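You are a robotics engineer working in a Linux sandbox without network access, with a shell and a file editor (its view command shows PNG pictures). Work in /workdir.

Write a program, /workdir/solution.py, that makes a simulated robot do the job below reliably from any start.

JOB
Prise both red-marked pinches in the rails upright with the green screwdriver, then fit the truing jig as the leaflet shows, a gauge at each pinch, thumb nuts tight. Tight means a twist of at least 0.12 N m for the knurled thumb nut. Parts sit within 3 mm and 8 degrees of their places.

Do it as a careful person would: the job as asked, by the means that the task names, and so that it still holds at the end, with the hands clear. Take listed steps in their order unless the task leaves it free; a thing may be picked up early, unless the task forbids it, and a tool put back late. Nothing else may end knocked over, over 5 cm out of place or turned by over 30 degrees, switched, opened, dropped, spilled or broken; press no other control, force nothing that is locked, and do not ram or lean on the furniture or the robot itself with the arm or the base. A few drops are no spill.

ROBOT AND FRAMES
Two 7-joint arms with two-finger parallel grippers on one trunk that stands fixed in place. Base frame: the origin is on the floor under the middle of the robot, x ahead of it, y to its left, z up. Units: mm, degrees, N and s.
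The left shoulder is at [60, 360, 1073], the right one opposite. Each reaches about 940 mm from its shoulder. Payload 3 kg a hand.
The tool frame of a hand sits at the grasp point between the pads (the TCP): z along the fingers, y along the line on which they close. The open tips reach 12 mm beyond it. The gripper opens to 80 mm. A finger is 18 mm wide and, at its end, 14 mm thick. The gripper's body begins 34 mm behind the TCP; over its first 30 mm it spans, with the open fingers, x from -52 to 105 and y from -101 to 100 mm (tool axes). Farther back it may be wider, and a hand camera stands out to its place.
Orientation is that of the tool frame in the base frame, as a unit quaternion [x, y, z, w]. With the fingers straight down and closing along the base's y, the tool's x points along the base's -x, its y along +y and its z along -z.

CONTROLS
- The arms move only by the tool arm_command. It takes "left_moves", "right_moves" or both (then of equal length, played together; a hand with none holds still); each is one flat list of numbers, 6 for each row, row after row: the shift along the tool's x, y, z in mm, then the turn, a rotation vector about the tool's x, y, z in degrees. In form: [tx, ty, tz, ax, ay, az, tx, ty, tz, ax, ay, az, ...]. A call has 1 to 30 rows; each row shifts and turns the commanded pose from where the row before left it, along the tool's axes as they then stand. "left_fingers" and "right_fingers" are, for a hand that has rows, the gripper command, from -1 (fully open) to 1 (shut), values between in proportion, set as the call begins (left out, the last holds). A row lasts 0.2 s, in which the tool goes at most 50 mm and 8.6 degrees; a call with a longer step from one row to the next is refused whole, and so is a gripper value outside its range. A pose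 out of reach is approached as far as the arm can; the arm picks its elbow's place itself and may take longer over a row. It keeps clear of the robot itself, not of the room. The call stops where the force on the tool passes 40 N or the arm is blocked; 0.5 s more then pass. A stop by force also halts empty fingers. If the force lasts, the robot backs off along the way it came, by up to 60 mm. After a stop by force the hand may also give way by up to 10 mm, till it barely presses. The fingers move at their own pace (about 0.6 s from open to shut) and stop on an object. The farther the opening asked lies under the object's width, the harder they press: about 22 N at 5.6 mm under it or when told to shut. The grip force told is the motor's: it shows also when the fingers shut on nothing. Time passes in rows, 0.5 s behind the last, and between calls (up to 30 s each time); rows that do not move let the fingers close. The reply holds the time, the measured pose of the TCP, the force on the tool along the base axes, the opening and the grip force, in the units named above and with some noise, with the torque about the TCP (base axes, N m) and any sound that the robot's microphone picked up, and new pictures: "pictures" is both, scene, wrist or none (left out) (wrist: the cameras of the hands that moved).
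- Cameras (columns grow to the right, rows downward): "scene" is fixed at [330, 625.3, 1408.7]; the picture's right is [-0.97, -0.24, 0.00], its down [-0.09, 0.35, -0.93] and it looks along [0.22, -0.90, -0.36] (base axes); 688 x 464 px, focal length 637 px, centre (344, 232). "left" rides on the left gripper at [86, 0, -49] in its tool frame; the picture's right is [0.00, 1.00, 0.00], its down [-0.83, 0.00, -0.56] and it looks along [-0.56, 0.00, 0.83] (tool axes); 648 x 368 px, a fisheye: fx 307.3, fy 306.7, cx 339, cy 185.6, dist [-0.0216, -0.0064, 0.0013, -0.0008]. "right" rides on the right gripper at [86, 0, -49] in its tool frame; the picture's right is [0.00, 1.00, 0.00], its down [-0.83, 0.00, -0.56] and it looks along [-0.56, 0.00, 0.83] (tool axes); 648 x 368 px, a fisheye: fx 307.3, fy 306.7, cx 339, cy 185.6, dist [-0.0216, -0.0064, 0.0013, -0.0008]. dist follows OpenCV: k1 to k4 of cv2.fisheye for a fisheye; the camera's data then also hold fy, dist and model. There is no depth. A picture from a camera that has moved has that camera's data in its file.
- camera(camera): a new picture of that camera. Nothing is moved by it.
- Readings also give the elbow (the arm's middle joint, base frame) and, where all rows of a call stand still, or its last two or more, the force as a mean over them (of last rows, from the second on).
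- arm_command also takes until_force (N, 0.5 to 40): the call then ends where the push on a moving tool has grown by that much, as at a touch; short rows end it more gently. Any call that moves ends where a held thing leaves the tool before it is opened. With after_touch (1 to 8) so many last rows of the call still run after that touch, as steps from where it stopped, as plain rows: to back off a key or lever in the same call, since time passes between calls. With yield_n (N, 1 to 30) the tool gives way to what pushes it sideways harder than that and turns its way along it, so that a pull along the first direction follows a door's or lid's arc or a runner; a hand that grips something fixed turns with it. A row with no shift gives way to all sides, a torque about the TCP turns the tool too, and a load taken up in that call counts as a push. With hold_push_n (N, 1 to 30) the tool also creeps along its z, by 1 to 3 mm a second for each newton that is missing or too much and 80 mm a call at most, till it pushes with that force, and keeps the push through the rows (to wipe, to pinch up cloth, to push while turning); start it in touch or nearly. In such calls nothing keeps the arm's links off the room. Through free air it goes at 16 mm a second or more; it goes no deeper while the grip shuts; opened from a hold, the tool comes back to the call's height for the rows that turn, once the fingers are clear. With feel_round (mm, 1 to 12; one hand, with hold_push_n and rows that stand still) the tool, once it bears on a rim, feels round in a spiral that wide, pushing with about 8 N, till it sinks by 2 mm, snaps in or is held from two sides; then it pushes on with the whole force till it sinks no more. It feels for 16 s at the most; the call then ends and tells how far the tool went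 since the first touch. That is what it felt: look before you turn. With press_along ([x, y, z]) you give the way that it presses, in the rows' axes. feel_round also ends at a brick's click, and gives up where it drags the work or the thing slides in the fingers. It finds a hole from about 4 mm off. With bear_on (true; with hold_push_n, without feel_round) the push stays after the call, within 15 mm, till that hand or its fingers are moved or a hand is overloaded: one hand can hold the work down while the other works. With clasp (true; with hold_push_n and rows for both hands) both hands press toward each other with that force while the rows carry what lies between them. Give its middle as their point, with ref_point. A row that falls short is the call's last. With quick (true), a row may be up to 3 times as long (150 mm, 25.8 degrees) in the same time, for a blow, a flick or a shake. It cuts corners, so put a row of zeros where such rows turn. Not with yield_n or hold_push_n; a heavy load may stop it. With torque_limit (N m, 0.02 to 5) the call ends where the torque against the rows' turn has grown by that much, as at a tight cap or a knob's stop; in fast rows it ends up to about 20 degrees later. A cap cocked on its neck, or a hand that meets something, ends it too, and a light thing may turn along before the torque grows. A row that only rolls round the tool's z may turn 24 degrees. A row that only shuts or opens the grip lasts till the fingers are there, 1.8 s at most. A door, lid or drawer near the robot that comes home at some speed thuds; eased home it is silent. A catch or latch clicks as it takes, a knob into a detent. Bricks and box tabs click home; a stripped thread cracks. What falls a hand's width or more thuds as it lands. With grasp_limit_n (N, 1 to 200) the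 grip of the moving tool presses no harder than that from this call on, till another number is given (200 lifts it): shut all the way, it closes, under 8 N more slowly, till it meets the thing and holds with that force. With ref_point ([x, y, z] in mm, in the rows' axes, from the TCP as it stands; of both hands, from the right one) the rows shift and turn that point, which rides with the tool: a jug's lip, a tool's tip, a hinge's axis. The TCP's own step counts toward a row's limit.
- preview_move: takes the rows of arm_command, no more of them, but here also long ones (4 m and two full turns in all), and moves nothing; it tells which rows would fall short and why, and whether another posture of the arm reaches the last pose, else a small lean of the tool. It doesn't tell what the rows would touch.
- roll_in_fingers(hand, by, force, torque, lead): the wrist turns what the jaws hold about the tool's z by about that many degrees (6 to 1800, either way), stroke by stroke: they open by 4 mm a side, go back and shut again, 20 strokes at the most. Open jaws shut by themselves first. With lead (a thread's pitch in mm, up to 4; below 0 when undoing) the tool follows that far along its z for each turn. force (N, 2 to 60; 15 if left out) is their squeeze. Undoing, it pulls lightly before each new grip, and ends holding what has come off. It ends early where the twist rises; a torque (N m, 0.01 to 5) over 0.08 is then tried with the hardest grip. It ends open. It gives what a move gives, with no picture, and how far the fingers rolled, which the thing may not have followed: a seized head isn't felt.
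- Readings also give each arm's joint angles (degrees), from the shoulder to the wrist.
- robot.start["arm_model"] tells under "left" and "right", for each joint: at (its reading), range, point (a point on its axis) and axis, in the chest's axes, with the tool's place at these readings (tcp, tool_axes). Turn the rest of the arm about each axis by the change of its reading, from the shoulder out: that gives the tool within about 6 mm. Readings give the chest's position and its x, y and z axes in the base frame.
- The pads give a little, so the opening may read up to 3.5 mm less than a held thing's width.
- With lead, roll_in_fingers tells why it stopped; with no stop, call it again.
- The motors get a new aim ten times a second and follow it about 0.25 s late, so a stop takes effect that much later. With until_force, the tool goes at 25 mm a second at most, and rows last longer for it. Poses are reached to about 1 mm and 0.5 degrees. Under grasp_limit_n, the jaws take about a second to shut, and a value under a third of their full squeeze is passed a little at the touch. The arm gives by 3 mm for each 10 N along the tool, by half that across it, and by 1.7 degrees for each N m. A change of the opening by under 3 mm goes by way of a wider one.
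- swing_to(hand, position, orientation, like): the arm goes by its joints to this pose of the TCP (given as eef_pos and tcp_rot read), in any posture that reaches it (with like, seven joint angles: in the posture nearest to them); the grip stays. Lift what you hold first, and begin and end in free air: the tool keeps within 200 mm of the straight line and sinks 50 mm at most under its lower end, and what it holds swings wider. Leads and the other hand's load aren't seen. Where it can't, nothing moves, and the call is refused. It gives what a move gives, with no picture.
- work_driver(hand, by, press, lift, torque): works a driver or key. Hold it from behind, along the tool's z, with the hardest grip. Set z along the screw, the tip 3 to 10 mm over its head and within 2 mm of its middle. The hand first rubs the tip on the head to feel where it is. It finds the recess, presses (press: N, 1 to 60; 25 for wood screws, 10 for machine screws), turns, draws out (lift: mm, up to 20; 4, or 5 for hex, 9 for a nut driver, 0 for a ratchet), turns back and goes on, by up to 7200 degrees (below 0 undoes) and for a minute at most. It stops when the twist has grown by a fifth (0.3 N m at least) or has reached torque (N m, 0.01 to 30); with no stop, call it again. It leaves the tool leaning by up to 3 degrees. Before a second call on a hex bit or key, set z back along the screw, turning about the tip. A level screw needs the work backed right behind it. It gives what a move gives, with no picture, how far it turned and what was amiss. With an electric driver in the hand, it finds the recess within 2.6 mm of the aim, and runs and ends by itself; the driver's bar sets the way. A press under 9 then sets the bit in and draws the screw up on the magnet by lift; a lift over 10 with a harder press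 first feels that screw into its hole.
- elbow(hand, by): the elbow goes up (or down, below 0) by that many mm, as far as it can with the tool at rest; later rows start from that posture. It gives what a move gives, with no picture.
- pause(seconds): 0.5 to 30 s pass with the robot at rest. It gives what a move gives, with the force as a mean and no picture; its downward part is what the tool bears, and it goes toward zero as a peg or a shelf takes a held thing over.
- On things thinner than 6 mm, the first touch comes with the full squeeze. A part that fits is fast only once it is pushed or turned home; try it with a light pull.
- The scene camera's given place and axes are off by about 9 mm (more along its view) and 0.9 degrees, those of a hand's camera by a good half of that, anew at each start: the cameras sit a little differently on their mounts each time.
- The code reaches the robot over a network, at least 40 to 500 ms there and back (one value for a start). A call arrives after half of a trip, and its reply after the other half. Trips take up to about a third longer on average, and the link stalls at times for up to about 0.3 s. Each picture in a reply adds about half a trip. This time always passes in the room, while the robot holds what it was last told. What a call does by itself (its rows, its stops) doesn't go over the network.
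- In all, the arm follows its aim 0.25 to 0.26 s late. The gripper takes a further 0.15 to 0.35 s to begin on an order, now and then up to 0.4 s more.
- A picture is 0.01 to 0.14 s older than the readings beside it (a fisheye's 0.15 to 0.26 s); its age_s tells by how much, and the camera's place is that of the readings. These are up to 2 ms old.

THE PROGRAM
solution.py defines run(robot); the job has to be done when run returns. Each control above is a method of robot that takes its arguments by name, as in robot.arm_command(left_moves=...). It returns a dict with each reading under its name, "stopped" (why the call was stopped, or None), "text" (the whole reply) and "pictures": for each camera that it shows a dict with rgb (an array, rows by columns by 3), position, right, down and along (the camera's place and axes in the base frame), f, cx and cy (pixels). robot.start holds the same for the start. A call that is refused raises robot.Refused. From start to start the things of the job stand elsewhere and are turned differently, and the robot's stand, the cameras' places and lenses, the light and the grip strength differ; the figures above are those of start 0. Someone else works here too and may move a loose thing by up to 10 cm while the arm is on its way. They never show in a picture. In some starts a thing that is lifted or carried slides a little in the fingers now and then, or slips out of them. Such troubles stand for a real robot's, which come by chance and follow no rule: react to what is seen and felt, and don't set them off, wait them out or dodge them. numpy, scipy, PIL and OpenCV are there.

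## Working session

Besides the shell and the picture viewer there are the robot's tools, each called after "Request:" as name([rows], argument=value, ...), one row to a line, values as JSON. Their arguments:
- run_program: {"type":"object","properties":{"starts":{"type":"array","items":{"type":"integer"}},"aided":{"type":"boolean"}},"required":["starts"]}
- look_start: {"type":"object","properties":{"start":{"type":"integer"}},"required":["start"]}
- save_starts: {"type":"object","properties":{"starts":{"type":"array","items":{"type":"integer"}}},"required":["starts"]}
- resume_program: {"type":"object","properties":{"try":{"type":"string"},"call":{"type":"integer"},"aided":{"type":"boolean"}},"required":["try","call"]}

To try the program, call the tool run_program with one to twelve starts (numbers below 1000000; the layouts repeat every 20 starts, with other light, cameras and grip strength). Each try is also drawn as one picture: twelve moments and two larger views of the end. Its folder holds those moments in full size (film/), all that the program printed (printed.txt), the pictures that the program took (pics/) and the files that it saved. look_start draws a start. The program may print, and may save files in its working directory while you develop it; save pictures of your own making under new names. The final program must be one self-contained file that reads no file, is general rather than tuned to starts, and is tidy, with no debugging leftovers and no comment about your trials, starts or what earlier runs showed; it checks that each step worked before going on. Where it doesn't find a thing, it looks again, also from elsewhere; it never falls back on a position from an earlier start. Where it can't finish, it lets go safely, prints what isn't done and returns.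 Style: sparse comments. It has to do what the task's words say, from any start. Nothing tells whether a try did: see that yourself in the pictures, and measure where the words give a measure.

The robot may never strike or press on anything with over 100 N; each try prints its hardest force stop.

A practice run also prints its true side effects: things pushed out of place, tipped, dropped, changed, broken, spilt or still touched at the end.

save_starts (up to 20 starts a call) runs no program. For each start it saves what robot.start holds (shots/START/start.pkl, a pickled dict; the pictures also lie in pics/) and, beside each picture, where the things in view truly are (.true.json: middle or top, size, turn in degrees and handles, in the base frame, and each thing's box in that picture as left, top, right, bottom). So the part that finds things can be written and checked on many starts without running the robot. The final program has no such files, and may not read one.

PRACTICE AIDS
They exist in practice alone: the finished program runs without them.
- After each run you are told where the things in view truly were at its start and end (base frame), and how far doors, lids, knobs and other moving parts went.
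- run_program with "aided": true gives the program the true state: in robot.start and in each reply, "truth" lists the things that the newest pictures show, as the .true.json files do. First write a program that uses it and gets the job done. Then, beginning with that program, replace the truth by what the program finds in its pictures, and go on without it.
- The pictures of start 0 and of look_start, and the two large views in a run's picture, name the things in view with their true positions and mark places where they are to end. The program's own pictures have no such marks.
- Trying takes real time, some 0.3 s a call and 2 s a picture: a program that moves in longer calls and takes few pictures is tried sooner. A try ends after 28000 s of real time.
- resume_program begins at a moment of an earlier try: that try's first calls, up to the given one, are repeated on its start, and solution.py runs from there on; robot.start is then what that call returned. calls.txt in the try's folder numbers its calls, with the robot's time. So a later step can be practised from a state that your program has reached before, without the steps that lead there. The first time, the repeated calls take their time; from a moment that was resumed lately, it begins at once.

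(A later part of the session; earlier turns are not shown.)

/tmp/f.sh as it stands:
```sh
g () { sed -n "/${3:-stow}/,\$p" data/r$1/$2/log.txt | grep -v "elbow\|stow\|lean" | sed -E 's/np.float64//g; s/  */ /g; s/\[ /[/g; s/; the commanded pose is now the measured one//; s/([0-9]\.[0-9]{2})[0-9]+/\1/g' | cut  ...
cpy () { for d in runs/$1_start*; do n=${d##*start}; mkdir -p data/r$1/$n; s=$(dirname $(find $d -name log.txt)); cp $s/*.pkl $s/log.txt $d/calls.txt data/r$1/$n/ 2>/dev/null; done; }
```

```bash
cd /workdir; . /tmp/f.sh; cpy 029; sed -n '/relocate board/,$p' data/r029/126/log.txt | sed -E 's/np.float64//g; s/  */ /g; s/\[ /[/g; s/; the commanded pose is now the measured one//; s/stopped in row//; s/the force on the tool passed its limit//; s/\(the readings are from after th?e?//' | cut -c1-170 | head -90
```

```text
 139 relocate board 0.69 [-22.3 -238. -12. ] 0.1
 139 parts 11 shots 30
 139 bridge [-62.8 227.3 -7.5] 0 0.75 TRUE[0.1 -0.6 -0. ] t0 
 139 roller [59.2 -40.8 -0.3] 22 0.55 TRUE[-0.1 -0.6 0.8] t23 
 139 roller [59.6 -100.1 -0.6] 22 0.52 TRUE[0.4 -0.3 1.1] t23 
 139 thumb nut [90.1 -336.5 -4.5] 0 0.55 TRUE[0.8 -0.9 -0. ] t0 
 139 gauge [39.4 -202.7 14. ] 0 0.28 TRUE[0.6 -0.6 -0. ] t0 
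 139 thumb nut [-0.1 -202.9 14.5] 0 0.41 TRUE[0.1 -0.5 -0. ] t0 
 139 gauge [150.4 -301.5 8. ] 0 0.59 TRUE[0.5 -1. -0. ] t0 
 139 spacer [-71.9 156.3 -8. ] 0 0.72 TRUE[0.2 -0.6 0.5] t0 
 139 spacer [82.7 -262.8 -8. ] 0 0.61 TRUE[0.2 -0.6 0.5] t0 
 139 spacer [-92.3 -341.9 -8. ] 0 0.55 TRUE[0.2 -0.4 0.5] t0 
 139 spacer [-60.2 -140.8 -8. ] 0 0.61 TRUE[0.2 -0.5 0.5] t0 
 176 inspect spacer right [-59.8 -141.1 -7.5] 2 0.57 TRUE[-0.2 -0.2 -0. ] t0
 176 grasp right 4.2 [-2.1 0.3 0. 66.7] [-5. 0. 9.5] 31.961734456206035 True
 185 hover 0.66 [-0.3 -0.2 0. ]
 196 picked 0.5 18.8 [-4.2 -0. 10.2] 
 199 !! right  10 (right hand): the held thing left the tool [403.3 -42.1 1048.9] [27.1 -12.4 15.2 135.3 3.6 57.3 20.5]
 199 lost it
 209 search spacer 3 [(array([-34.8, -145.5, -2.4]), 0.26)] 
 221 inspect spacer right [-26.5 -148.9 -2. ] 90 0.06 TRUE[109.5 -114.4 -5.5] t0
 221 forget 
 240 search spacer 10 [(array([10.1, -116.7, 13.9]), 0.33), (array([13.9, -118.5, 7.9]), 0.18), (array([-7.5, 118.7, 10. ]), 0.13), (array([8. , -124.2, 10. ]), 0.12)] 
 255 inspect spacer right [10.5 -117.1 12.5] 78 0.07 TRUE[72.5 -146.2 -20. ] t0
 255 forget 
 275 inspect spacer left [-1.6 118.8 10. ] 90 -0.28 TRUE[-70.2 36.9 -17.5] t0
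 275 forget 
 289 sits spacer 0.01 [0.2 0.2 33. ] 6.7 TRUE[-49.1 155.4 -44.5] t0
 293 elbow left [-106.1 294.4 1346.6] [-104.9 295.5 1345.2] [-18.1 -47.7 7.3 125.2 5.7 102.1 -12.1] None
 298 elbow left [-72. 275.5 1359.6] [-34.6 351.3 1384.1] [12.3 -30.1 20. 150.7 10.4 56.9 23.9] None
 305 inspect spacer left [-72. 156.2 -7.5] 1 0.71 TRUE[0.3 -0.5 -0. ] t0
 305 grasp left 0.8 [0.6 -0.7 0. -90. ] [0. 0. 9.5] 32.05278093905013 True
 312 hover 0.53 [0.3 -0. 0. ]
 327 picked 0.3 18.6 [-0.3 0. 9.9] 
 332 load 0.17 [0.3 0. 0. ] TRUE[-0.8 0. -0.3] t1
 342 down 26.6 of 47.0 [0.5 -0.3]
 349 feel 6.7 [1. -0.3]
 350 !! left  4 (left hand):  at 54 N  [418.1 0. 992.2] [40.5 -1. 4.6 132.2 0.4 49. -135.2]
 351 !! left  2 (left hand):  at 40 N  [418.1 0. 992.2] [40.4 -1. 4.7 132.2 0.3 49. -135.2]
 355 !! left  2 (left hand):  at 42 N  [418.1 0. 992.2] [40.3 -1. 4.8 132.2 0.3 49. -135.2]
 356 !! left  2 (left hand):  at 40 N  [418. 0. 992.2] [40.2 -1. 4.9 132.2 0.3 48.9 -135.2]
 357 !! left  2 (left hand):  at 42 N  [418. 0. 992.3] [40.1 -1.1 5. 132.2 0.3 48.9 -135.2]
 359 !! left  2 (left hand):  at 43 N  [418. 0. 992.3] [40. -1.1 5.1 132.2 0.3 48.9 -135.2]
 360 !! left  2 (left hand):  at 43 N  [418. 0. 992.3] [39.9 -1.1 5.2 132.2 0.3 48.9 -135.2]
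 361 !! left  2 (left hand):  at 45 N  [418. 0. 992.3] [39.8 -1.1 5.3 132.2 0.3 48.9 -135.2]
 361 Traceback (most recent call last):
 File "solution.py", line 2257, in run
 to_do[0][1]()
 ~~~~~~~~~~~^^
 File "solution.py", line 2355, in <lambda>
 yield 'fitting a ' + kind.name, lambda kind=kind, place=place: fit(bench, kind, bench.plate @ place)
 ~~~^^^^^^^^^^^^^^^^^^^^^^^^^^^^^^^^^^
 File "solution.py", line 1904, in fit
 elif move(bench, min(blockers or loose, key=distance), place):
 ~~~~^^^^^^^^^^^^^^^^^^^^^^^^^^^^^^^^^^^^^^^^^^^^^^^^^^^^
 File "solution.py", line 1875, in move
 set_down(bench, arm)
 ~~~~~~~~^^^^^^^^^^^^
 File "solution.py", line 1717, in set_down
 raise Trouble('there was no free place for the %s' % arm.load.kind.name)
<run_path>.Trouble: there was no free place for the spacer

 365 !! left  2 (left hand):  at 40 N  [418. 0. 992.4] [39.7 -1.1 5.4 132.2 0.3 48.9 -135.2]
 366 !! left  3 (left hand):  at 43 N  [418. 0. 992.4] [39.6 -1.1 5.5 132.2 0.3 48.9 -135.2]
 367 !! left  3 (left hand):  at 54 N  [418. 0. 992.4] [39.5 -1.1 5.6 132.2 0.3 49. -135.2]
 369 !! left  3 (left hand):  at 58 N  [418. 0. 992.5] [39.3 -1. 5.8 132.2 0.4 49.1 -135.2]
 370 !! left  2 (left hand):  at 44 N  [418. 0. 992.5] [39.2 -1.1 5.9 132.2 0.4 49. -135.2]
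 372 !! left  2 (left hand):  at 44 N  [418. 0. 992.5] [39.1 -1.1 6. 132.2 0.4 49. -135.2]
 374 !! left  2 (left hand):  at 45 N  [417.9 0. 992.6] [39. -1.1 6.1 132.2 0.3 49. -135.2]
 375 !! left  3 (left hand):  at 51 N  [417.9 0. 992.6] [38.9 -1.1 6.2 132.2 0.3 49. -135.2]
 385 inspect spacer right [82.8 -263.1 -8. ] 0 0.58 TRUE[0.1 -0.3 0.5] t0
 385 grasp right 1.1 [0. 0. 0. 180.] [0. 0. 9.5] 31.964498706051618 True
 388 !! left  2 (left hand):  at 55 N  [417.7 -0. 992.9] [38.8 -1.1 6.4 132.2 0.3 49. -135.1]
 389 !! left  3 (left hand):  at 62 N  [417.6 -0. 993. ] [38.6 -1.1 6.5 132.2 0.3 49. -135.1]
 395 hover 0.65 [-0.6 0.1 0. ]
 407 picked -0.8 19.1 [-0.9 -0. 8.7] 
 407 no route right [-22.1 -0. 75.7] [-0. 0.1 0. 180. ] 0 [18.5 -8.8 -6.5 136.8 -1.3 52. -167.2]
 412 unwind last right [18.9 -12.9 -6.3 98.9 -1.5 94. -167.4] None
 412 no route right [-22.1 -0. 75.7] [-0. 0.1 0. 180. ] 0 [-7.2 -47.4 1.5 125.6 1.2 101.8 -6.3]
 412 no route right [-98.7 268. 25.7] [0. 0. 0. 0.] 0.39 [-7.2 -47.4 1.5 125.6 1.2 101.8 -6.3]
 412 unwind last right [-7.2 -47.4 1.5 125.6 1.2 101.8 -6.3] None
 412 no route right [-98.7 268. 25.7] [0. 0. 0. 0.] 0.39 [-7.3 -47.4 1.5 125.6 1.3 101.8 -5.9]
 430 set down [44.8 -284.8 11.3] 0 0 [0.2 -0.8 0.3]
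 436 !! left  2 (left hand):  at 63 N  [417.2 -0. 993.7] [38.4 -1.2 6.7 132.2 0.5 49.2 -135.2]
 437 !! left  3 (left hand):  at 45 N  [417.2 -0. 993.7] [38.3 -1.2 6.8 132.2 0.5 49.2 -135.1]
 444 inspect spacer right [44.5 -284.8 11. ] 0 0.56 TRUE[0.5 0.4 0.5] t0
 444 grasp right 0.7 [0. 0. 0. -30.] [0. 0. 9.5] 31.970101225308134 True
 448 !! left  2 (left hand):  at 58 N  [417.1 -0. 994. ] [38.2 -1.2 6.9 132.1 0.6 49.3 -135.1]
 449 !! left  2 (left hand):  at 46 N  [417.1 -0. 994. ] [38.1 -1.2 7. 132.2 0.5 49.2 -135.1]
 454 hover 0.48 [0.1 0.1 0. ]
```

View /workdir/runs/029_start126/film.png

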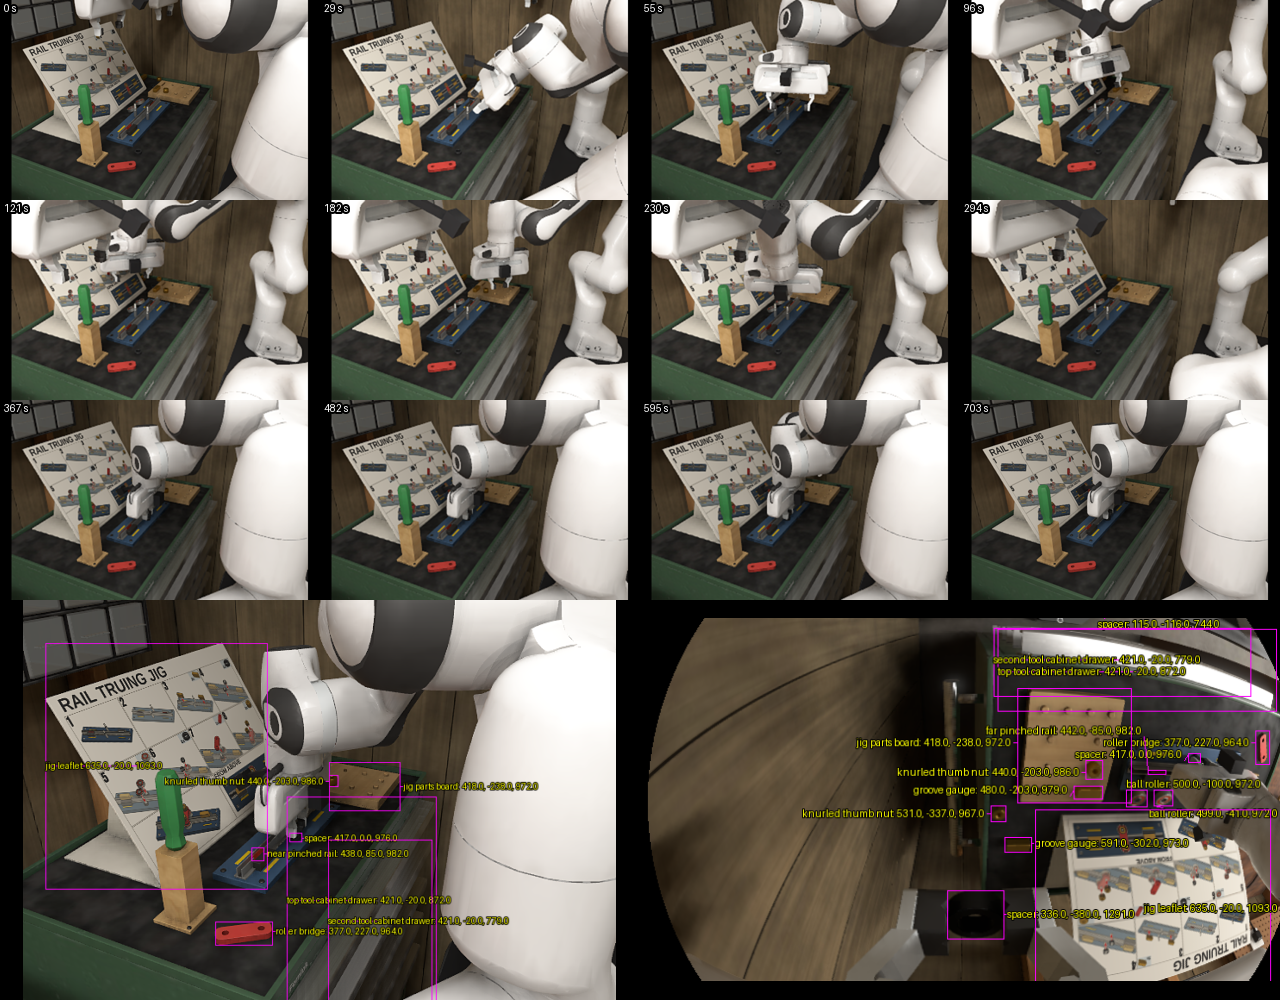

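```bash
cd /workdir; ls; ls src data; wc -l src/*.py; cat /tmp/f.sh
```

```text
__pycache__
build.sh
data
dev
final.sh
pics
runs
shots
solution.py
src
start0
truth_tab.py
v
data:
cal20.pkl
cal21.pkl
cal22.pkl
cal23.pkl
cal25.pkl
cal26.pkl
cal27.pkl
cal28.pkl
cal30.pkl
cal31.pkl
d20.pkl
d21.pkl
d22.pkl
d23.pkl
d25.pkl
d26.pkl
d27.pkl
d28.pkl
d30.pkl
d31.pkl
exp1.pkl
over
pre0.pkl
pre0cal.pkl
pre2.pkl
pre2cal.pkl
pre4.pkl
pre4cal.pkl
r016
r018
r019
r020
r022
r023
r024
r026
r028
r029
src_024
src_026

src:
a_base.py
b_shot.py
c_space.py
d_arm.py
e_cal.py
f_shape.py
g_things.py
h_site.py
i_bench.py
j_grasp.py
k_parts.py
l_driver.py
z_run.py
    93 src/a_base.py
   126 src/b_shot.py
    67 src/c_space.py
   190 src/d_arm.py
    86 src/e_cal.py
   115 src/f_shape.py
   195 src/g_things.py
   238 src/h_site.py
   288 src/i_bench.py
   207 src/j_grasp.py
   320 src/k_parts.py
   295 src/l_driver.py
    46 src/z_run.py
  2266 total
g () { sed -n "/${3:-stow}/,\$p" data/r$1/$2/log.txt | grep -v "elbow\|stow\|lean" | sed -E 's/np.float64//g; s/  */ /g; s/\[ /[/g; s/; the commanded pose is now the measured one//; s/([0-9]\.[0-9]{2})[0-9]+/\1/g' | cut -c1-${4:-130}; }
cpy () { for d in runs/$1_start*; do n=${d##*start}; mkdir -p data/r$1/$n; s=$(dirname $(find $d -name log.txt)); cp $s/*.pkl $s/log.txt $d/calls.txt data/r$1/$n/ 2>/dev/null; done; }
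```

```bash
cd /workdir; cat src/k_parts.py
```

```text
# ---------------------------------------------------------------- handling the parts

def pick(bench, part, grasp):
    """Grips and lifts the part; tells whether the hand has it."""
    arm, kind, tool = bench.use(grasp.arm), part.kind, grasp.tool
    back = lambda distance: tool.shifted(-distance * tool.R[:, 2])
    arm.grip(grasp.opening)
    if bench.go(arm, back(50)):
        score, pose = kind.shape.refine(part.pose, [arm.shoot()], [1, 1, 0, 0, 0, 1], (1, 1, 0, 0, 0))
        note('  hover', round(score, 2), pose.p - part.pose.p)
        if (score < part.score - 0.3 or np.linalg.norm(pose.p - part.pose.p) > 2.5) and part.steady < 2:
            return False
        if arm.settle(back(16 - tool.local(part.points())[:, 2].min())):
            arm.probe(tool, 5)
        short = (tool.p - arm.tool.p) @ tool.R[:, 2]
        if short < 2.5 and -max(4.5, grasp.width / 5) < arm.grip(0) - grasp.width < 1.5:
            arm.load, part.pose, part.width = part, gripped_pose(part, arm.tool), arm.opening
            bench.parts.remove(part)
            arm.follow([arm.tool.shifted(45 * Z)], step=8, until_force=20)
            note('  picked', round(short, 1), arm.opening, arm.load.pose.p, arm.reading['stopped'] or '')
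            if still_held(arm) and arm.tool.p[2] < tool.p[2] + 5:
                release(bench, arm)
                return False
            part.seated = False
            return True
        note('  pick failed', round(short, 1), arm.opening)
        arm.grip(grasp.opening)
        arm.follow([back(50)], step=10)
    bench.failed.append(tool)
    return False


def gripped_pose(part, tool):
    """The part's pose in the tool frame, once the pads have squared it."""
    held, up = tool.inverse() @ part.pose, part.up @ tool.R
    if abs(up[1]) > 0.7:
        up, along = Y * np.sign(up[1]), unit(held.R[:, 0] * [1, 0, 1] + 1e-6 * X)
    else:
        up = unit(up * [1, 0, 1])
        along = Y if not part.kind.round and abs(held.R[1, 0]) > 0.7 else np.cross(Y, up)
    return Pose(held.p * [1, 0, 1], np.c_[along, np.cross(up, along), up])


def drag(bench, part):
    """Draws a part that the fingers can't get round into the open, under their tips; tells whether there was a way."""
    plan = plan_drag(bench, part)
    note('  drag', plan and (plan[0].side, plan[0].split(plan[1])[0][3:], plan[1].p - part.pose.p, plan[2]))
    if plan:
        arm, tool, shift = plan
        bench.use(arm).grip(0)
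        bench.failed.append(tool)
        if bench.go(arm, tool.shifted(35 * Z)):
            if arm.settle(tool.shifted(6 * Z)) and arm.probe(tool.shifted(-4 * Z), 3):
                rows = arm.rows(arm.between(arm.tool, arm.tool.shifted(shift), 3)[:24])
                arm.press(6, -Z, [STILL] * 3 + rows + [STILL] * 3)
                note('  dragged', arm.tool.p - tool.p, arm.read('contact_force'), arm.reading['stopped'])
                part.pose = part.pose.shifted((arm.tool.p - tool.p) * [1, 1, 0])
                part.steady = part.misses = 0
                bench.used_spots.append(part.pose.p)
            arm.follow([arm.tool.shifted(35 * Z)], step=8)
        arm.grip(50)
    return bool(plan)


def still_held(arm):
    return abs(arm.opening - arm.load.width) < 2


def measure_load(bench, arm, surely):
    """Sees whether the held part has slid in the fingers; if so, the other hand's camera helps to find where to."""
    shots, kind, axes = [arm.shoot()], arm.load.kind, arm.tool.R
    score, pose = kind.shape.refine(arm.held, shots, [1.5, 0, 0, 0, 0, 0], (2, 1, 0, 0, 0), 40, axes)
    note('  load', round(score, 2), arm.held.local(pose.p), check(Part(kind, arm.held), shots))
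    if surely or score < kind.least - 0.25 or np.linalg.norm(pose.p - arm.held.p) > 2:
        shots += bench.looks(bench.other(arm), arm.held.p, 2, shots, slants=(55, 68), distances=(200, 260))[1:]
        bench.park(bench.other(arm))
        score, pose = best_fit(kind.shape.refine(arm.held, shots, [d, 0.3, d, 0, 3 * d, 0], axes=axes) for d in (1, 3))
        note('  load*', len(shots), round(score, 2), arm.held.local(pose.p), round(slope(pose.R[:, 2]), 1), check(Part(kind, pose), shots), keep(shots, 'load', arm.held))
        if len(shots) > 1 and score > kind.least - 0.2:
            arm.load.pose = arm.tool.inverse() @ pose


def release(bench, arm, spare=10):
    part = arm.load
    part.pose, arm.load = arm.held, None
    part.steady = part.misses = 0
    if part.kind is DRIVER:
        bench.fixed['driver'] = part.pose
    else:
        bench.parts.append(part)
    arm.grip(max(arm.opening, min(80, arm.opening + spare)))
    arm.follow([arm.tool.shifted(45 * Z)], step=12)
    return part


def set_down(bench, arm):
    """Lays the held part in a free place, from where it can be picked well."""
    if arm.opening < 3:
        bench.last_seen[arm.load.kind], arm.load = arm.held.p, None
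        note('  lost it')
        return
    for tool in plan_set_down(bench, arm)[:6]:
        if bench.go(arm, tool.shifted(25 * Z)):
            arm.probe(tool.shifted(-1.5 * Z), 3)
            note('  set down', bench.plate.local(arm.held.p), round(slope(arm.tool.R[:, 2])), round(slope(arm.held.R[:, 2])), arm.tool.p - tool.p)
            bench.used_spots.append(release(bench, arm, 14).pose.p)
            return
        if arm.opening < 3:
            return set_down(bench, arm)
    raise Trouble('there was no free place for the %s' % arm.load.kind.name)


def seat(bench, arm, place):
    """Lowers the held part onto its stud or into the groove; tells whether it went home."""
    kind, space = arm.load.kind, bench.space(arm)
    rim = bench.plate.p[2] + (RAIL_TOP if kind is GAUGE else STUD_TOP)
    entry = rim - (place.p[2] + kind.cloud[:, 2].min())
    enough = entry - 2 if kind is NUT else 2.0

    def cost(pose):
        tool = arm.holding_at(pose.shifted(2.5 * Z))
        fingers = space.finger_gap(tool, finger_boxes(arm.opening + 10, arm.opening))
        return arm.effort(tool) + 2 * max(0, 4 - fingers) + max(0, 12 - space.gap(tool.shifted(12 * Z), BODY, 12))

    strokes = (0, -45) if kind is NUT else (0,)
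    target = min(placings(kind, place), key=lambda pose: sum(cost(pose @ flat_pose(0, 0, 0, yaw)) for yaw in strokes))
    above = lambda height: arm.holding_at(target.shifted(height * Z))
    height = lambda: arm.held.p[2] - place.p[2]
    for attempt in range(3):
        if not bench.go(arm, above(entry + 16)) or not still_held(arm):
            return False
        measure_load(bench, arm, attempt > 0)
        if slope(arm.load.pose.R[:, 2]) > 12:
            return False
        if arm.settle(above(entry + 3), 0.4):
            arm.probe(above(-1.5))
        note('  down', round(height(), 1), 'of', round(entry, 1), (arm.held.p - place.p)[:2])
        for _ in range(3):
            before = height()
            if before < enough or not still_held(arm):
                break
            arm.press(8, -Z, [STILL] * 10, feel_round=2 + attempt)
            if enough < height() < before - 1.5:
                arm.probe(arm.tool.shifted(-Z * (height() + 1.5)))
            note('  feel', round(height(), 1), (arm.held.p - place.p)[:2])
            if height() > before - 1.5:
                break
        home = still_held(arm) and height() < max(enough, 5) and np.linalg.norm((arm.held.p - place.p)[:2]) < 5
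        # A nut takes the thread only with its lower side; upside down it slides all the way.
        inverted = home and kind is NUT and height() < 3
        if home and not inverted:
            return True
        arm.follow([arm.tool.shifted(Z * (entry + 16 - height()))], step=8)
        if inverted:
            arm.load.pose, arm.load.sided = arm.load.pose @ FLIP, True
            return False
    return False


def twist(arm):
    """Turns the nut on with the hardest grip, past a notch of its knurling; gives the highest torque that held."""
    torques = [0.0]
    arm.grip(0)
    while len(torques) < 23 and sum(torques[-2:]) < 2 * TIGHT:
        arm.command([np.r_[0, 0, 0, 0, 0, 1]] * 2)
        torques.append(arm.read('wrist_torque')[2])
    note('  twist', np.round(100 * np.array(torques[1:])).astype(int), arm.read('finger_force'), arm.read('contact_force'))
    return np.convolve(torques, [0.5, 0.5], 'valid').max()


def tighten(arm, place):
    """Runs the nut down; tells whether it came tight."""
    lowest = Pose(place.p + NUT_GRIP * Z, hand_turn(arm.split(arm.tool)[0][6]))

    def wind_back():
        tool = lowest.shifted(Z * max(0, arm.tool.p[2] - lowest.p[2]))
        arm.grip(34)
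        arm.follow([Pose(tool.p, arm.tool.R), tool], until_force=12)
        note('  back', arm.tool.p - lowest.p, turn_vector(arm.tool.R @ lowest.R.T), arm.reading['stopped'] or '')

    for call in range(6):
        arm.reading = arm.robot.roll_in_fingers(hand=arm.side, by=1800, lead=PITCH, torque=TIGHT, force=22)
        ended = arm.reading['stopped']
        note('  roll', arm.tool.p - lowest.p, arm.read('joint angles')[6], arm.opening, ended, arm.reading.get('fingers rolled'))
        wind_back()
        if ended or call:
            torque = twist(arm)
            wind_back()
            if torque > 0.78 * TIGHT:
                return True
    return False


def retighten(bench, part, place):
    """Comes down anew on a nut that is on its stud; tells whether it then is tight and in place."""
    arm = bench.use(bench.nearer_arm(place.p))
    tool = Pose([*place.p[:2], part.pose.p[2] + NUT_GRIP], hand_turn(arm.split(Pose(place.p, DOWN))[1]))
    arm.grip(34)
    if not bench.go(arm, tool.shifted(35 * Z)):
        return False
    tight = arm.settle(tool.shifted(20 * Z)) and not arm.probe(tool, 5) and tighten(arm, place)
    arm.follow([arm.tool.shifted(45 * Z)], step=12)
    return sits(bench, arm, part, place) and tight


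def in_place(part, place, play=0.0):
    """Whether the part is at its place, or up to play above it."""
    miss = part.pose.p - place.p
    miss[2] -= np.clip(miss[2], 0, play)
    square = part.kind.round or abs(part.pose.R[:, 0] @ place.R[:, 0]) > 0.995
    return square and part.up[2] > math.cos(math.radians(7)) and np.linalg.norm(miss) < 2.5


def sits(bench, arm, part, place):
    """Looks whether the part sits at its place, and renews its pose."""
    kind = part.kind
    shots = bench.looks(arm, place.p, 2, without=part, slants=(35,))
    places = place.p + np.outer(steps(-2, 45, 1), Z)
    score, pose = kind.shape.search(places, place.R[None], shots, [0.6, 0.6, 1, 1.5, 1.5, 1], 1, 1)
    if kind is GAUGE:
        score, pose = kind.shape.refine(part.pose, shots, [1, 2, 1, 1, 1, 1])
    part.pose, part.score, part.seated = pose, score, True
    note('  sits', kind.name, round(score, 2), place.local(pose.p), round(slope(pose.R[:, 2]), 1), check(part, shots))
    return part.margin > 0 and in_place(part, place)


def in_the_way(bench, kind, place):
    """The loose parts where the hand must work to fit a part."""
    low, high = ([-26, -34, -11], [26, 34, 50]) if kind is GAUGE else ([-24, -44, -60], [24, 44, 60])
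    inside = lambda P: ((P > low) & (P < high)).all(1).any()
    return [part for part in bench.parts if not part.fitted and inside(place.local(part.points()))]


def make_room(bench, part):
    """Draws a part into the open, or takes away a neighbour that hems it in."""
    distance = lambda other: np.linalg.norm(other.pose.p - part.pose.p)
    neighbours = sorted((p for p in bench.parts if p is not part and not p.fitted and distance(p) < 60), key=distance)
    if not drag(bench, part):
        for neighbour in neighbours:
            if plan_grasp(bench, neighbour):
                return move(bench, neighbour)
        bench.failed.clear()


def move(bench, part, place=None):
    """Picks the part and brings it to the place if it can, else to a free one; tells whether it is fitted."""
    if not bench.inspect(bench.nearer_arm(part.pose.p), part):
        bench.last_seen[part.kind] = part.pose.p
        return False
    if place and part.kind is not NUT and in_place(part, place):
        part.fitted = True
        return True
    if place and part.kind is NUT and in_place(part, place, 12) and part.misses < 2:
        part.misses += 1
        part.fitted = retighten(bench, part, place)
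        return part.fitted
    grasp = plan_grasp(bench, part, place)
    if not grasp or part.misses > 3:
        note('  no grasp', keep([], 'site', part.pose))
        make_room(bench, part)
        return False
    note('  grasp', grasp.arm.side, round(grasp.cost, 1), grasp.arm.split(grasp.tool)[0][3:], grasp.tool.local(part.pose.p), grasp.opening, grasp.direct)
    arm = grasp.arm
    if not pick(bench, part, grasp):
        part.misses += 1
        return False
    if not (grasp.direct and still_held(arm) and seat(bench, arm, place)):
        set_down(bench, arm)
        return False
    tight = part.kind is not NUT or tighten(arm, place)
    part = release(bench, arm, 0 if part.kind is NUT else 10)
    part.fitted = sits(bench, arm, part, place) and tight
    return part.fitted


def search_place(bench, kind, place):
    """Looks whether a part that has gone missing has dropped onto its stud or into the groove."""
    part = Part(kind, place)
    sits(bench, bench.use(bench.nearer_arm(place.p)), part, place)
    if part.margin > 0.08 and not any(clash(part, other) for other in bench.parts):
        bench.parts.append(part)


def fit(bench, kind, place):
    for _ in range(25):
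        while bench.last_seen:
            lost, point = bench.last_seen.popitem()
            if bench.lacks(lost) and not bench.search_round(lost, point) and lost is kind:
                search_place(bench, kind, place)
        blockers = sorted(in_the_way(bench, kind, place), key=lambda part: part.kind is kind)
        loose = [part for part in bench.parts if part.kind is kind and not part.fitted]
        distance = lambda part: np.linalg.norm(part.pose.p - place.p) + 200 * (part.sided and part.up[2] < 0.9)
        if len(blockers) > 1 or blockers and blockers[0].kind is not kind:
            move(bench, blockers[0])
        elif not loose:
            bench.search(kind)
        elif move(bench, min(blockers or loose, key=distance), place):
            return
    raise Trouble('a %s could not be fitted' % kind.name)


def recheck(bench, kind, place):
    """Fits a part anew if it has left its place."""
    part = min(bench.parts, key=lambda part: np.linalg.norm(part.pose.p - place.p))
    arm = bench.use(bench.nearer_arm(place.p))
    part.fitted = sits(bench, arm, part, place) or sits(bench, arm, part, place)
    if not part.fitted:
        fit(bench, kind, place)


def assembly():
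    """The leaflet's steps after the prising: each part's kind and its place on the plate."""
    order = [(GAUGE, flat_pose(0, y, RAIL_TOP + 7, 90)) for y in (PINCH, -PINCH)]
    height = 0.0
    for kind in (SPACER, ROLLER, SPACER, BRIDGE, NUT):
        order += [(kind, Pose(p + Z * (height + kind.half[2]))) for p in ([0 * X] if kind is BRIDGE else STUDS)]
        height += 2 * kind.half[2]
    return order
```

```bash
cd /workdir; cat src/a_base.py src/d_arm.py src/z_run.py
```

```text
"""Prises both pinches in the rails upright and fits the truing jig."""
import collections
import copy
import functools
import itertools
import math

import cv2
import numpy as np
from scipy.optimize import least_squares
from scipy.spatial import cKDTree
from scipy.spatial.transform import Rotation

X, Y, Z = np.eye(3)
DOWN = np.diag([-1.0, 1.0, -1.0])
LENS = np.array([86.0, 0.0, -49.0])
GAZE = np.array([-0.5629, 0.0, 0.8266])


class Trouble(Exception):
    pass


def turn(axis, degrees):
    return Rotation.from_rotvec(np.radians(degrees) * np.asarray(axis, float)).as_matrix()


def turn_vector(R):
    return np.degrees(Rotation.from_matrix(R).as_rotvec())


def unit(v):
    return v / (np.linalg.norm(v, axis=-1, keepdims=True) + 1e-12)


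def swing(a, b):
    """The shortest rotation that takes direction a to direction b."""
    c = np.cross(a, b)
    return turn(unit(c), math.degrees(math.atan2(np.linalg.norm(c), a @ b)))


def heading(v):
    return math.degrees(math.atan2(v[1], v[0]))


def slope(axis):
    return math.degrees(math.acos(min(1.0, abs(axis[2]))))


def grid(*axes):
    return np.stack(np.meshgrid(*axes, indexing='ij'), -1).reshape(-1, len(axes))


def steps(a, b, step):
    return np.linspace(a, b, int(math.ceil(abs(b - a) / step)) + 1)


def spokes(count):
    a = np.arange(count) * 2 * np.pi / count
    return np.c_[np.cos(a), np.sin(a), np.zeros(count)]


class Pose:
    def __init__(self, p, R=None):
        self.p = np.array(p, float)
        self.R = np.eye(3) if R is None else np.array(R, float)

    def __call__(self, points):
        return np.asarray(points, float) @ self.R.T + self.p

    def __matmul__(self, other):
        return Pose(self(other.p), self.R @ other.R)

    def inverse(self):
        return Pose(-self.p @ self.R, self.R.T)

    def local(self, points):
        return (np.asarray(points, float) - self.p) @ self.R

    def shifted(self, d):
        return Pose(self.p + d, self.R)

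    def swung(self, Q, about):
        return Pose(about + Q @ (self.p - about), Q @ self.R)


def flat_pose(x, y, z, yaw):
    return Pose([x, y, z], turn(Z, yaw))


def hand_turn(yaw, pitch=0.0):
    """Fingers down; at yaw 0 the camera is on the robot's side, and pitch lifts it."""
    return turn(Z, yaw) @ turn(Y, pitch) @ DOWN


# ---------------------------------------------------------------- arms

STILL = np.zeros(6)


class Arm:
    """One arm. Its load is the Part that it holds, with the pose in the tool frame."""

    def __init__(self, robot, side):
        self.robot, self.side = robot, side
        self.sign = 1 if side == 'left' else -1
        self.reading = robot.start
        self.model = {name: np.array(value) for name, value in robot.start['arm_model'][side].items()}
        self.chest = Pose(robot.start['chest position'])
        self.shoulder = self.chest(self.model['point'][0])
        self.mount, self.balance = np.zeros(6), np.ones(3, np.float32)
        self.rest = Pose(self.shoulder + [270, 20 * self.sign, 227], DOWN)
        self.upright = Pose(self.shoulder + [450, -280 * self.sign, 227], hand_turn(-32 * self.sign))
        self.posture = list(self.reading[side + '_joint angles'])
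        self.load = None

    def read(self, name):
        return np.array(self.reading[self.side + '_' + name], float)

    @property
    def tool(self):
        return Pose(self.read('eef_pos'), Rotation.from_quat(self.read('tcp_rot')).as_matrix())

    @property
    def opening(self):
        return float(self.read('opening'))

    @property
    def held(self):
        return self.tool @ self.load.pose

    def holding_at(self, pose):
        return pose @ self.load.pose.inverse()

    def split(self, tool):
        """A pose as place, lean and yaw, the yaw wound as the last joint allows; and that joint's middle yaw."""
        lean = swing(-Z, tool.R[:, 2])
        yaw = heading(-(lean.T @ tool.R)[:, 0])
        middle = heading(tool.p - 207 * tool.R[:, 2] - self.shoulder) - 45 * self.sign
        return np.r_[tool.p, turn_vector(lean), middle + (yaw - middle + 180) % 360 - 180], middle

    def strain(self, tool):
        """Near 0 for an easy pose, over 1 for one that the arm can hardly take."""
        state, middle = self.split(tool)
        wrist = tool.local(self.shoulder) + 207 * Z
        reach = math.hypot(math.hypot(*wrist[:2]) - 88, wrist[2])
        return max((reach - 560) / 140, (330 - reach) / 110, (abs(state[6] - middle) - 105) / 45, 0)

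    def effort(self, tool):
        """What it costs to go to the pose and to be there."""
        way = self.split(tool)[0] - self.split(self.tool)[0]
        return np.linalg.norm(way[:3]) / 300 + np.linalg.norm(way[3:]) / 120 + 3 * self.strain(tool) ** 2

    def forearm(self, tool):
        """About where the wrist and the elbow would be, and the wrist's axis."""
        inward = tool.R @ unit(tool.local(self.shoulder) * [1, 1, 0])
        wrist = tool(-207 * Z) + 88 * inward
        line = 0.56 * (self.shoulder - wrist)
        up = unit(np.cross(line, np.cross(Z, line))) * math.sqrt(max(0.0, 393 ** 2 - line @ line))
        return wrist, wrist + line + up, np.cross(tool.R[:, 2], inward)

    def gap(self, space, tool, limit, opening=None):
        """How far the hand, its load and the forearm would stay from everything."""
        boxes = np.vstack([BODY, finger_boxes(self.opening if opening is None else opening)])
        gap = min(space.forearm_gap(*self.forearm(tool), limit), space.gap(tool, boxes, limit))
        return min(gap, space.gap(tool @ self.load.pose, self.load.kind.boxes, limit)) if self.load else gap

    def linkage(self, angles):
        """The tool's pose, and each joint's place and axis, at these joint angles."""
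        moved, places, axes = self.chest, [], []
        for point, axis, change in zip(self.model['point'], self.model['axis'], angles - self.model['at']):
            places.append(moved(point))
            axes.append(moved.R @ axis)
            moved = moved @ Pose([0, 0, 0]).swung(turn(axis, change), point)
        return moved @ Pose(self.model['tcp'], self.model['tool_axes'].T), np.array(places), np.array(axes)

    def manages(self, space, path):
        """Whether the joints stay in range and the links clear, when the joints turn as little as the path allows."""
        angles, (low, high) = self.read('joint angles'), self.model['range'].T
        slack = min(4, (angles - low).min() - 1, (high - angles).min() - 1)
        for goal in path:
            for _ in range(2):
                tool, places, axes = self.linkage(angles)
                jacobian = np.vstack([np.cross(axes, tool.p - places).T / 300, axes.T])
                miss = np.r_[np.degrees(goal.p - tool.p) / 300, turn_vector(goal.R @ tool.R.T)]
                angles = angles + np.linalg.pinv(jacobian) @ miss
            elbow, wrist = places[3:5]
            if (angles < low + slack).any() or (angles > high - slack).any() or np.linalg.norm(miss) > 2:
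                return False
            if elbow[1] < space.wall + 95 or space.forearm_gap(wrist, elbow, axes[5], 0) < -4:
                return False
        return True

    def raise_elbow(self):
        """The elbow strays sideways from move to move; this brings it back up."""
        shoulder, _, _, elbow, wrist, _, _ = self.linkage(self.read('joint angles'))[1]
        if abs((elbow - shoulder) @ unit(np.cross(wrist - shoulder, Z))) > 60:
            self.reading = self.robot.elbow(hand=self.side, by=200)
            note('elbow', self.side, elbow, self.read('elbow'), self.read('joint angles'), self.reading['stopped'])

    @property
    def wound(self):
        """Whether the shoulder's joints have turned against each other, toward their stops."""
        return abs(self.read('joint angles')[2]) > 100

    def swing_to(self, tool):
        """Swings to the pose in the arm's first posture; tells whether it could."""
        try:
            self.reading = self.robot.swing_to(hand=self.side, position=tool.p.tolist(), like=self.posture,
                                               orientation=Rotation.from_matrix(tool.R).as_quat().tolist())
        except self.robot.Refused:
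            note('swing refused')
            return False
        return not self.reading['stopped']

    def points(self):
        hand = [self.tool(box_points(*box, 15)) for box in np.vstack([BODY, finger_boxes(self.opening)])]
        ball = 55 * unit(box_points([-1, -1, -1], [1, 1, 1], 0.7))
        forearm = [p + ball for p in np.linspace(*self.linkage(self.read('joint angles'))[1][3:5], 8)]
        return np.vstack(hand + forearm + ([self.held(self.load.kind.cloud)] if self.load else []))

    def between(self, a, b, step=45.0, degrees=8.0):
        u, v = self.split(a)[0], self.split(b)[0]
        d = v - u
        n = math.ceil(max(np.linalg.norm(d[:3]) / step, 1.05 * np.linalg.norm(d[3:]) / degrees, 1e-3))
        states = [u + d * (i + 1) / n for i in range(n)]
        return [Pose(s[:3], turn(s[3:6], 1) @ turn(Z, s[6]) @ DOWN) for s in states]

    def through(self, stops, **pace):
        return [p for a, b in zip([self.tool] + stops, stops) for p in self.between(a, b, **pace)]

    def rows(self, poses):
        return [np.r_[a.local(b.p), turn_vector(a.R.T @ b.R)] for a, b in zip([self.tool] + poses, poses)]

    def command(self, rows, **options):
        options[self.side + '_moves'] = [float(v) for row in rows for v in row]
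        self.reading = self.robot.arm_command(**options)
        return self.reading['stopped']

    def follow(self, stops, still=2, step=45.0, degrees=8.0, **options):
        """Moves through the stops in straight lines, dwelling at corners; returns why it ended early, if it did."""
        poses = self.through([stop for stop in stops for _ in range(2)][:-1], step=step, degrees=degrees)
        while len(poses) + still > 30:
            count = min(30, len(poses) - 1)
            if self.command(self.rows(poses[:count]), **options):
                return self.reading['stopped']
            behind = self.between(self.tool, poses[count], step, degrees)
            if len(behind) > count / 2:
                return 'blocked'
            poses = behind + poses[count + 1:]
        return self.command(self.rows(poses) + [STILL] * still, **options)

    def settle(self, tool, within=0.6):
        """Goes to a nearby pose, and corrects until it is there; tells whether it touched nothing."""
        for _ in range(5):
            miss, twist = self.tool.p - tool.p, np.linalg.norm(turn_vector(self.tool.R.T @ tool.R))
            if max(np.hypot(*miss[:2]), abs(miss[2]) / 2, twist) < within:
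                break
            if self.follow([tool], step=5, degrees=4, until_force=8):
                return False
        return True

    def probe(self, tool, force=4):
        """Goes gently toward the pose, the last of the way slowly; tells whether it touched something."""
        way = self.tool.p - tool.p
        if np.linalg.norm(way) > 7 and self.follow([tool.shifted(5 * unit(way))], 0, 4, until_force=force):
            return True
        return bool(self.follow([tool], 1, 1.2, until_force=force))

    def press(self, force, direction, rows=(STILL,) * 6, **options):
        return self.command(rows, hold_push_n=force, press_along=[float(v) for v in direction @ self.tool.R], **options)

    def grip(self, opening):
        self.command([STILL] * 5, **{self.side + '_fingers': float(np.clip(1 - opening / 40, -1, 1))})
        return self.opening

    def reaches(self, stops):
        rows = self.rows(self.through(stops, step=150, degrees=30)[:30])
        reply = self.robot.preview_move(**{self.side + '_moves': [float(v) for row in rows for v in row]})
        return not any('would fall short' in key for key in reply)

    def shoot(self):
        return Shot(self.robot.camera(camera=self.side)['pictures'][self.side], self)


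# ---------------------------------------------------------------- the job

def tasks(bench):
    """The job's steps in their order, each as its name and its action."""
    yield 'finding the things', bench.survey
    yield 'prising the near pinch', lambda: straighten(bench, 1)
    yield 'prising the far pinch', lambda: straighten(bench, -1)
    yield 'putting the screwdriver back', lambda: stow_driver(bench)
    yield 'checking the near pinch', lambda: check_pinch(bench, 1)
    yield 'checking the far pinch', lambda: check_pinch(bench, -1)
    for kind, place in assembly():
        yield 'fitting a ' + kind.name, lambda kind=kind, place=place: fit(bench, kind, bench.plate @ place)
    for kind, place in assembly()[:2]:
        yield 'checking a ' + kind.name, lambda kind=kind, place=place: recheck(bench, kind, bench.plate @ place)


def clear_hands(bench):
    for arm in sorted(bench.arms, key=lambda arm: not arm.load) if bench.fixed else ():
        try:
            if arm.load and arm.load.kind is DRIVER and still_held(arm):
                insert_driver(bench, arm)
            if arm.load:
                set_down(bench, arm)
            bench.park(arm)
        except Exception as trouble:
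            print('The %s hand is not clear: %s.' % (arm.side, trouble))


def run(robot):
    bench = Bench(robot)
    to_do = list(tasks(bench))
    for _ in range(3):
        try:
            while to_do:
                to_do[0][1]()
                to_do.pop(0)
        except Exception as trouble:
            print('Trouble with %s: %s.' % (to_do[0][0], trouble))
            note(__import__('traceback').format_exc())
        clear_hands(bench)
        if not to_do:
            print('Done: both pinches are upright and the jig is fitted.')
            return
    print('Not done: %s.' % ', '.join(name for name, _ in to_do))
```

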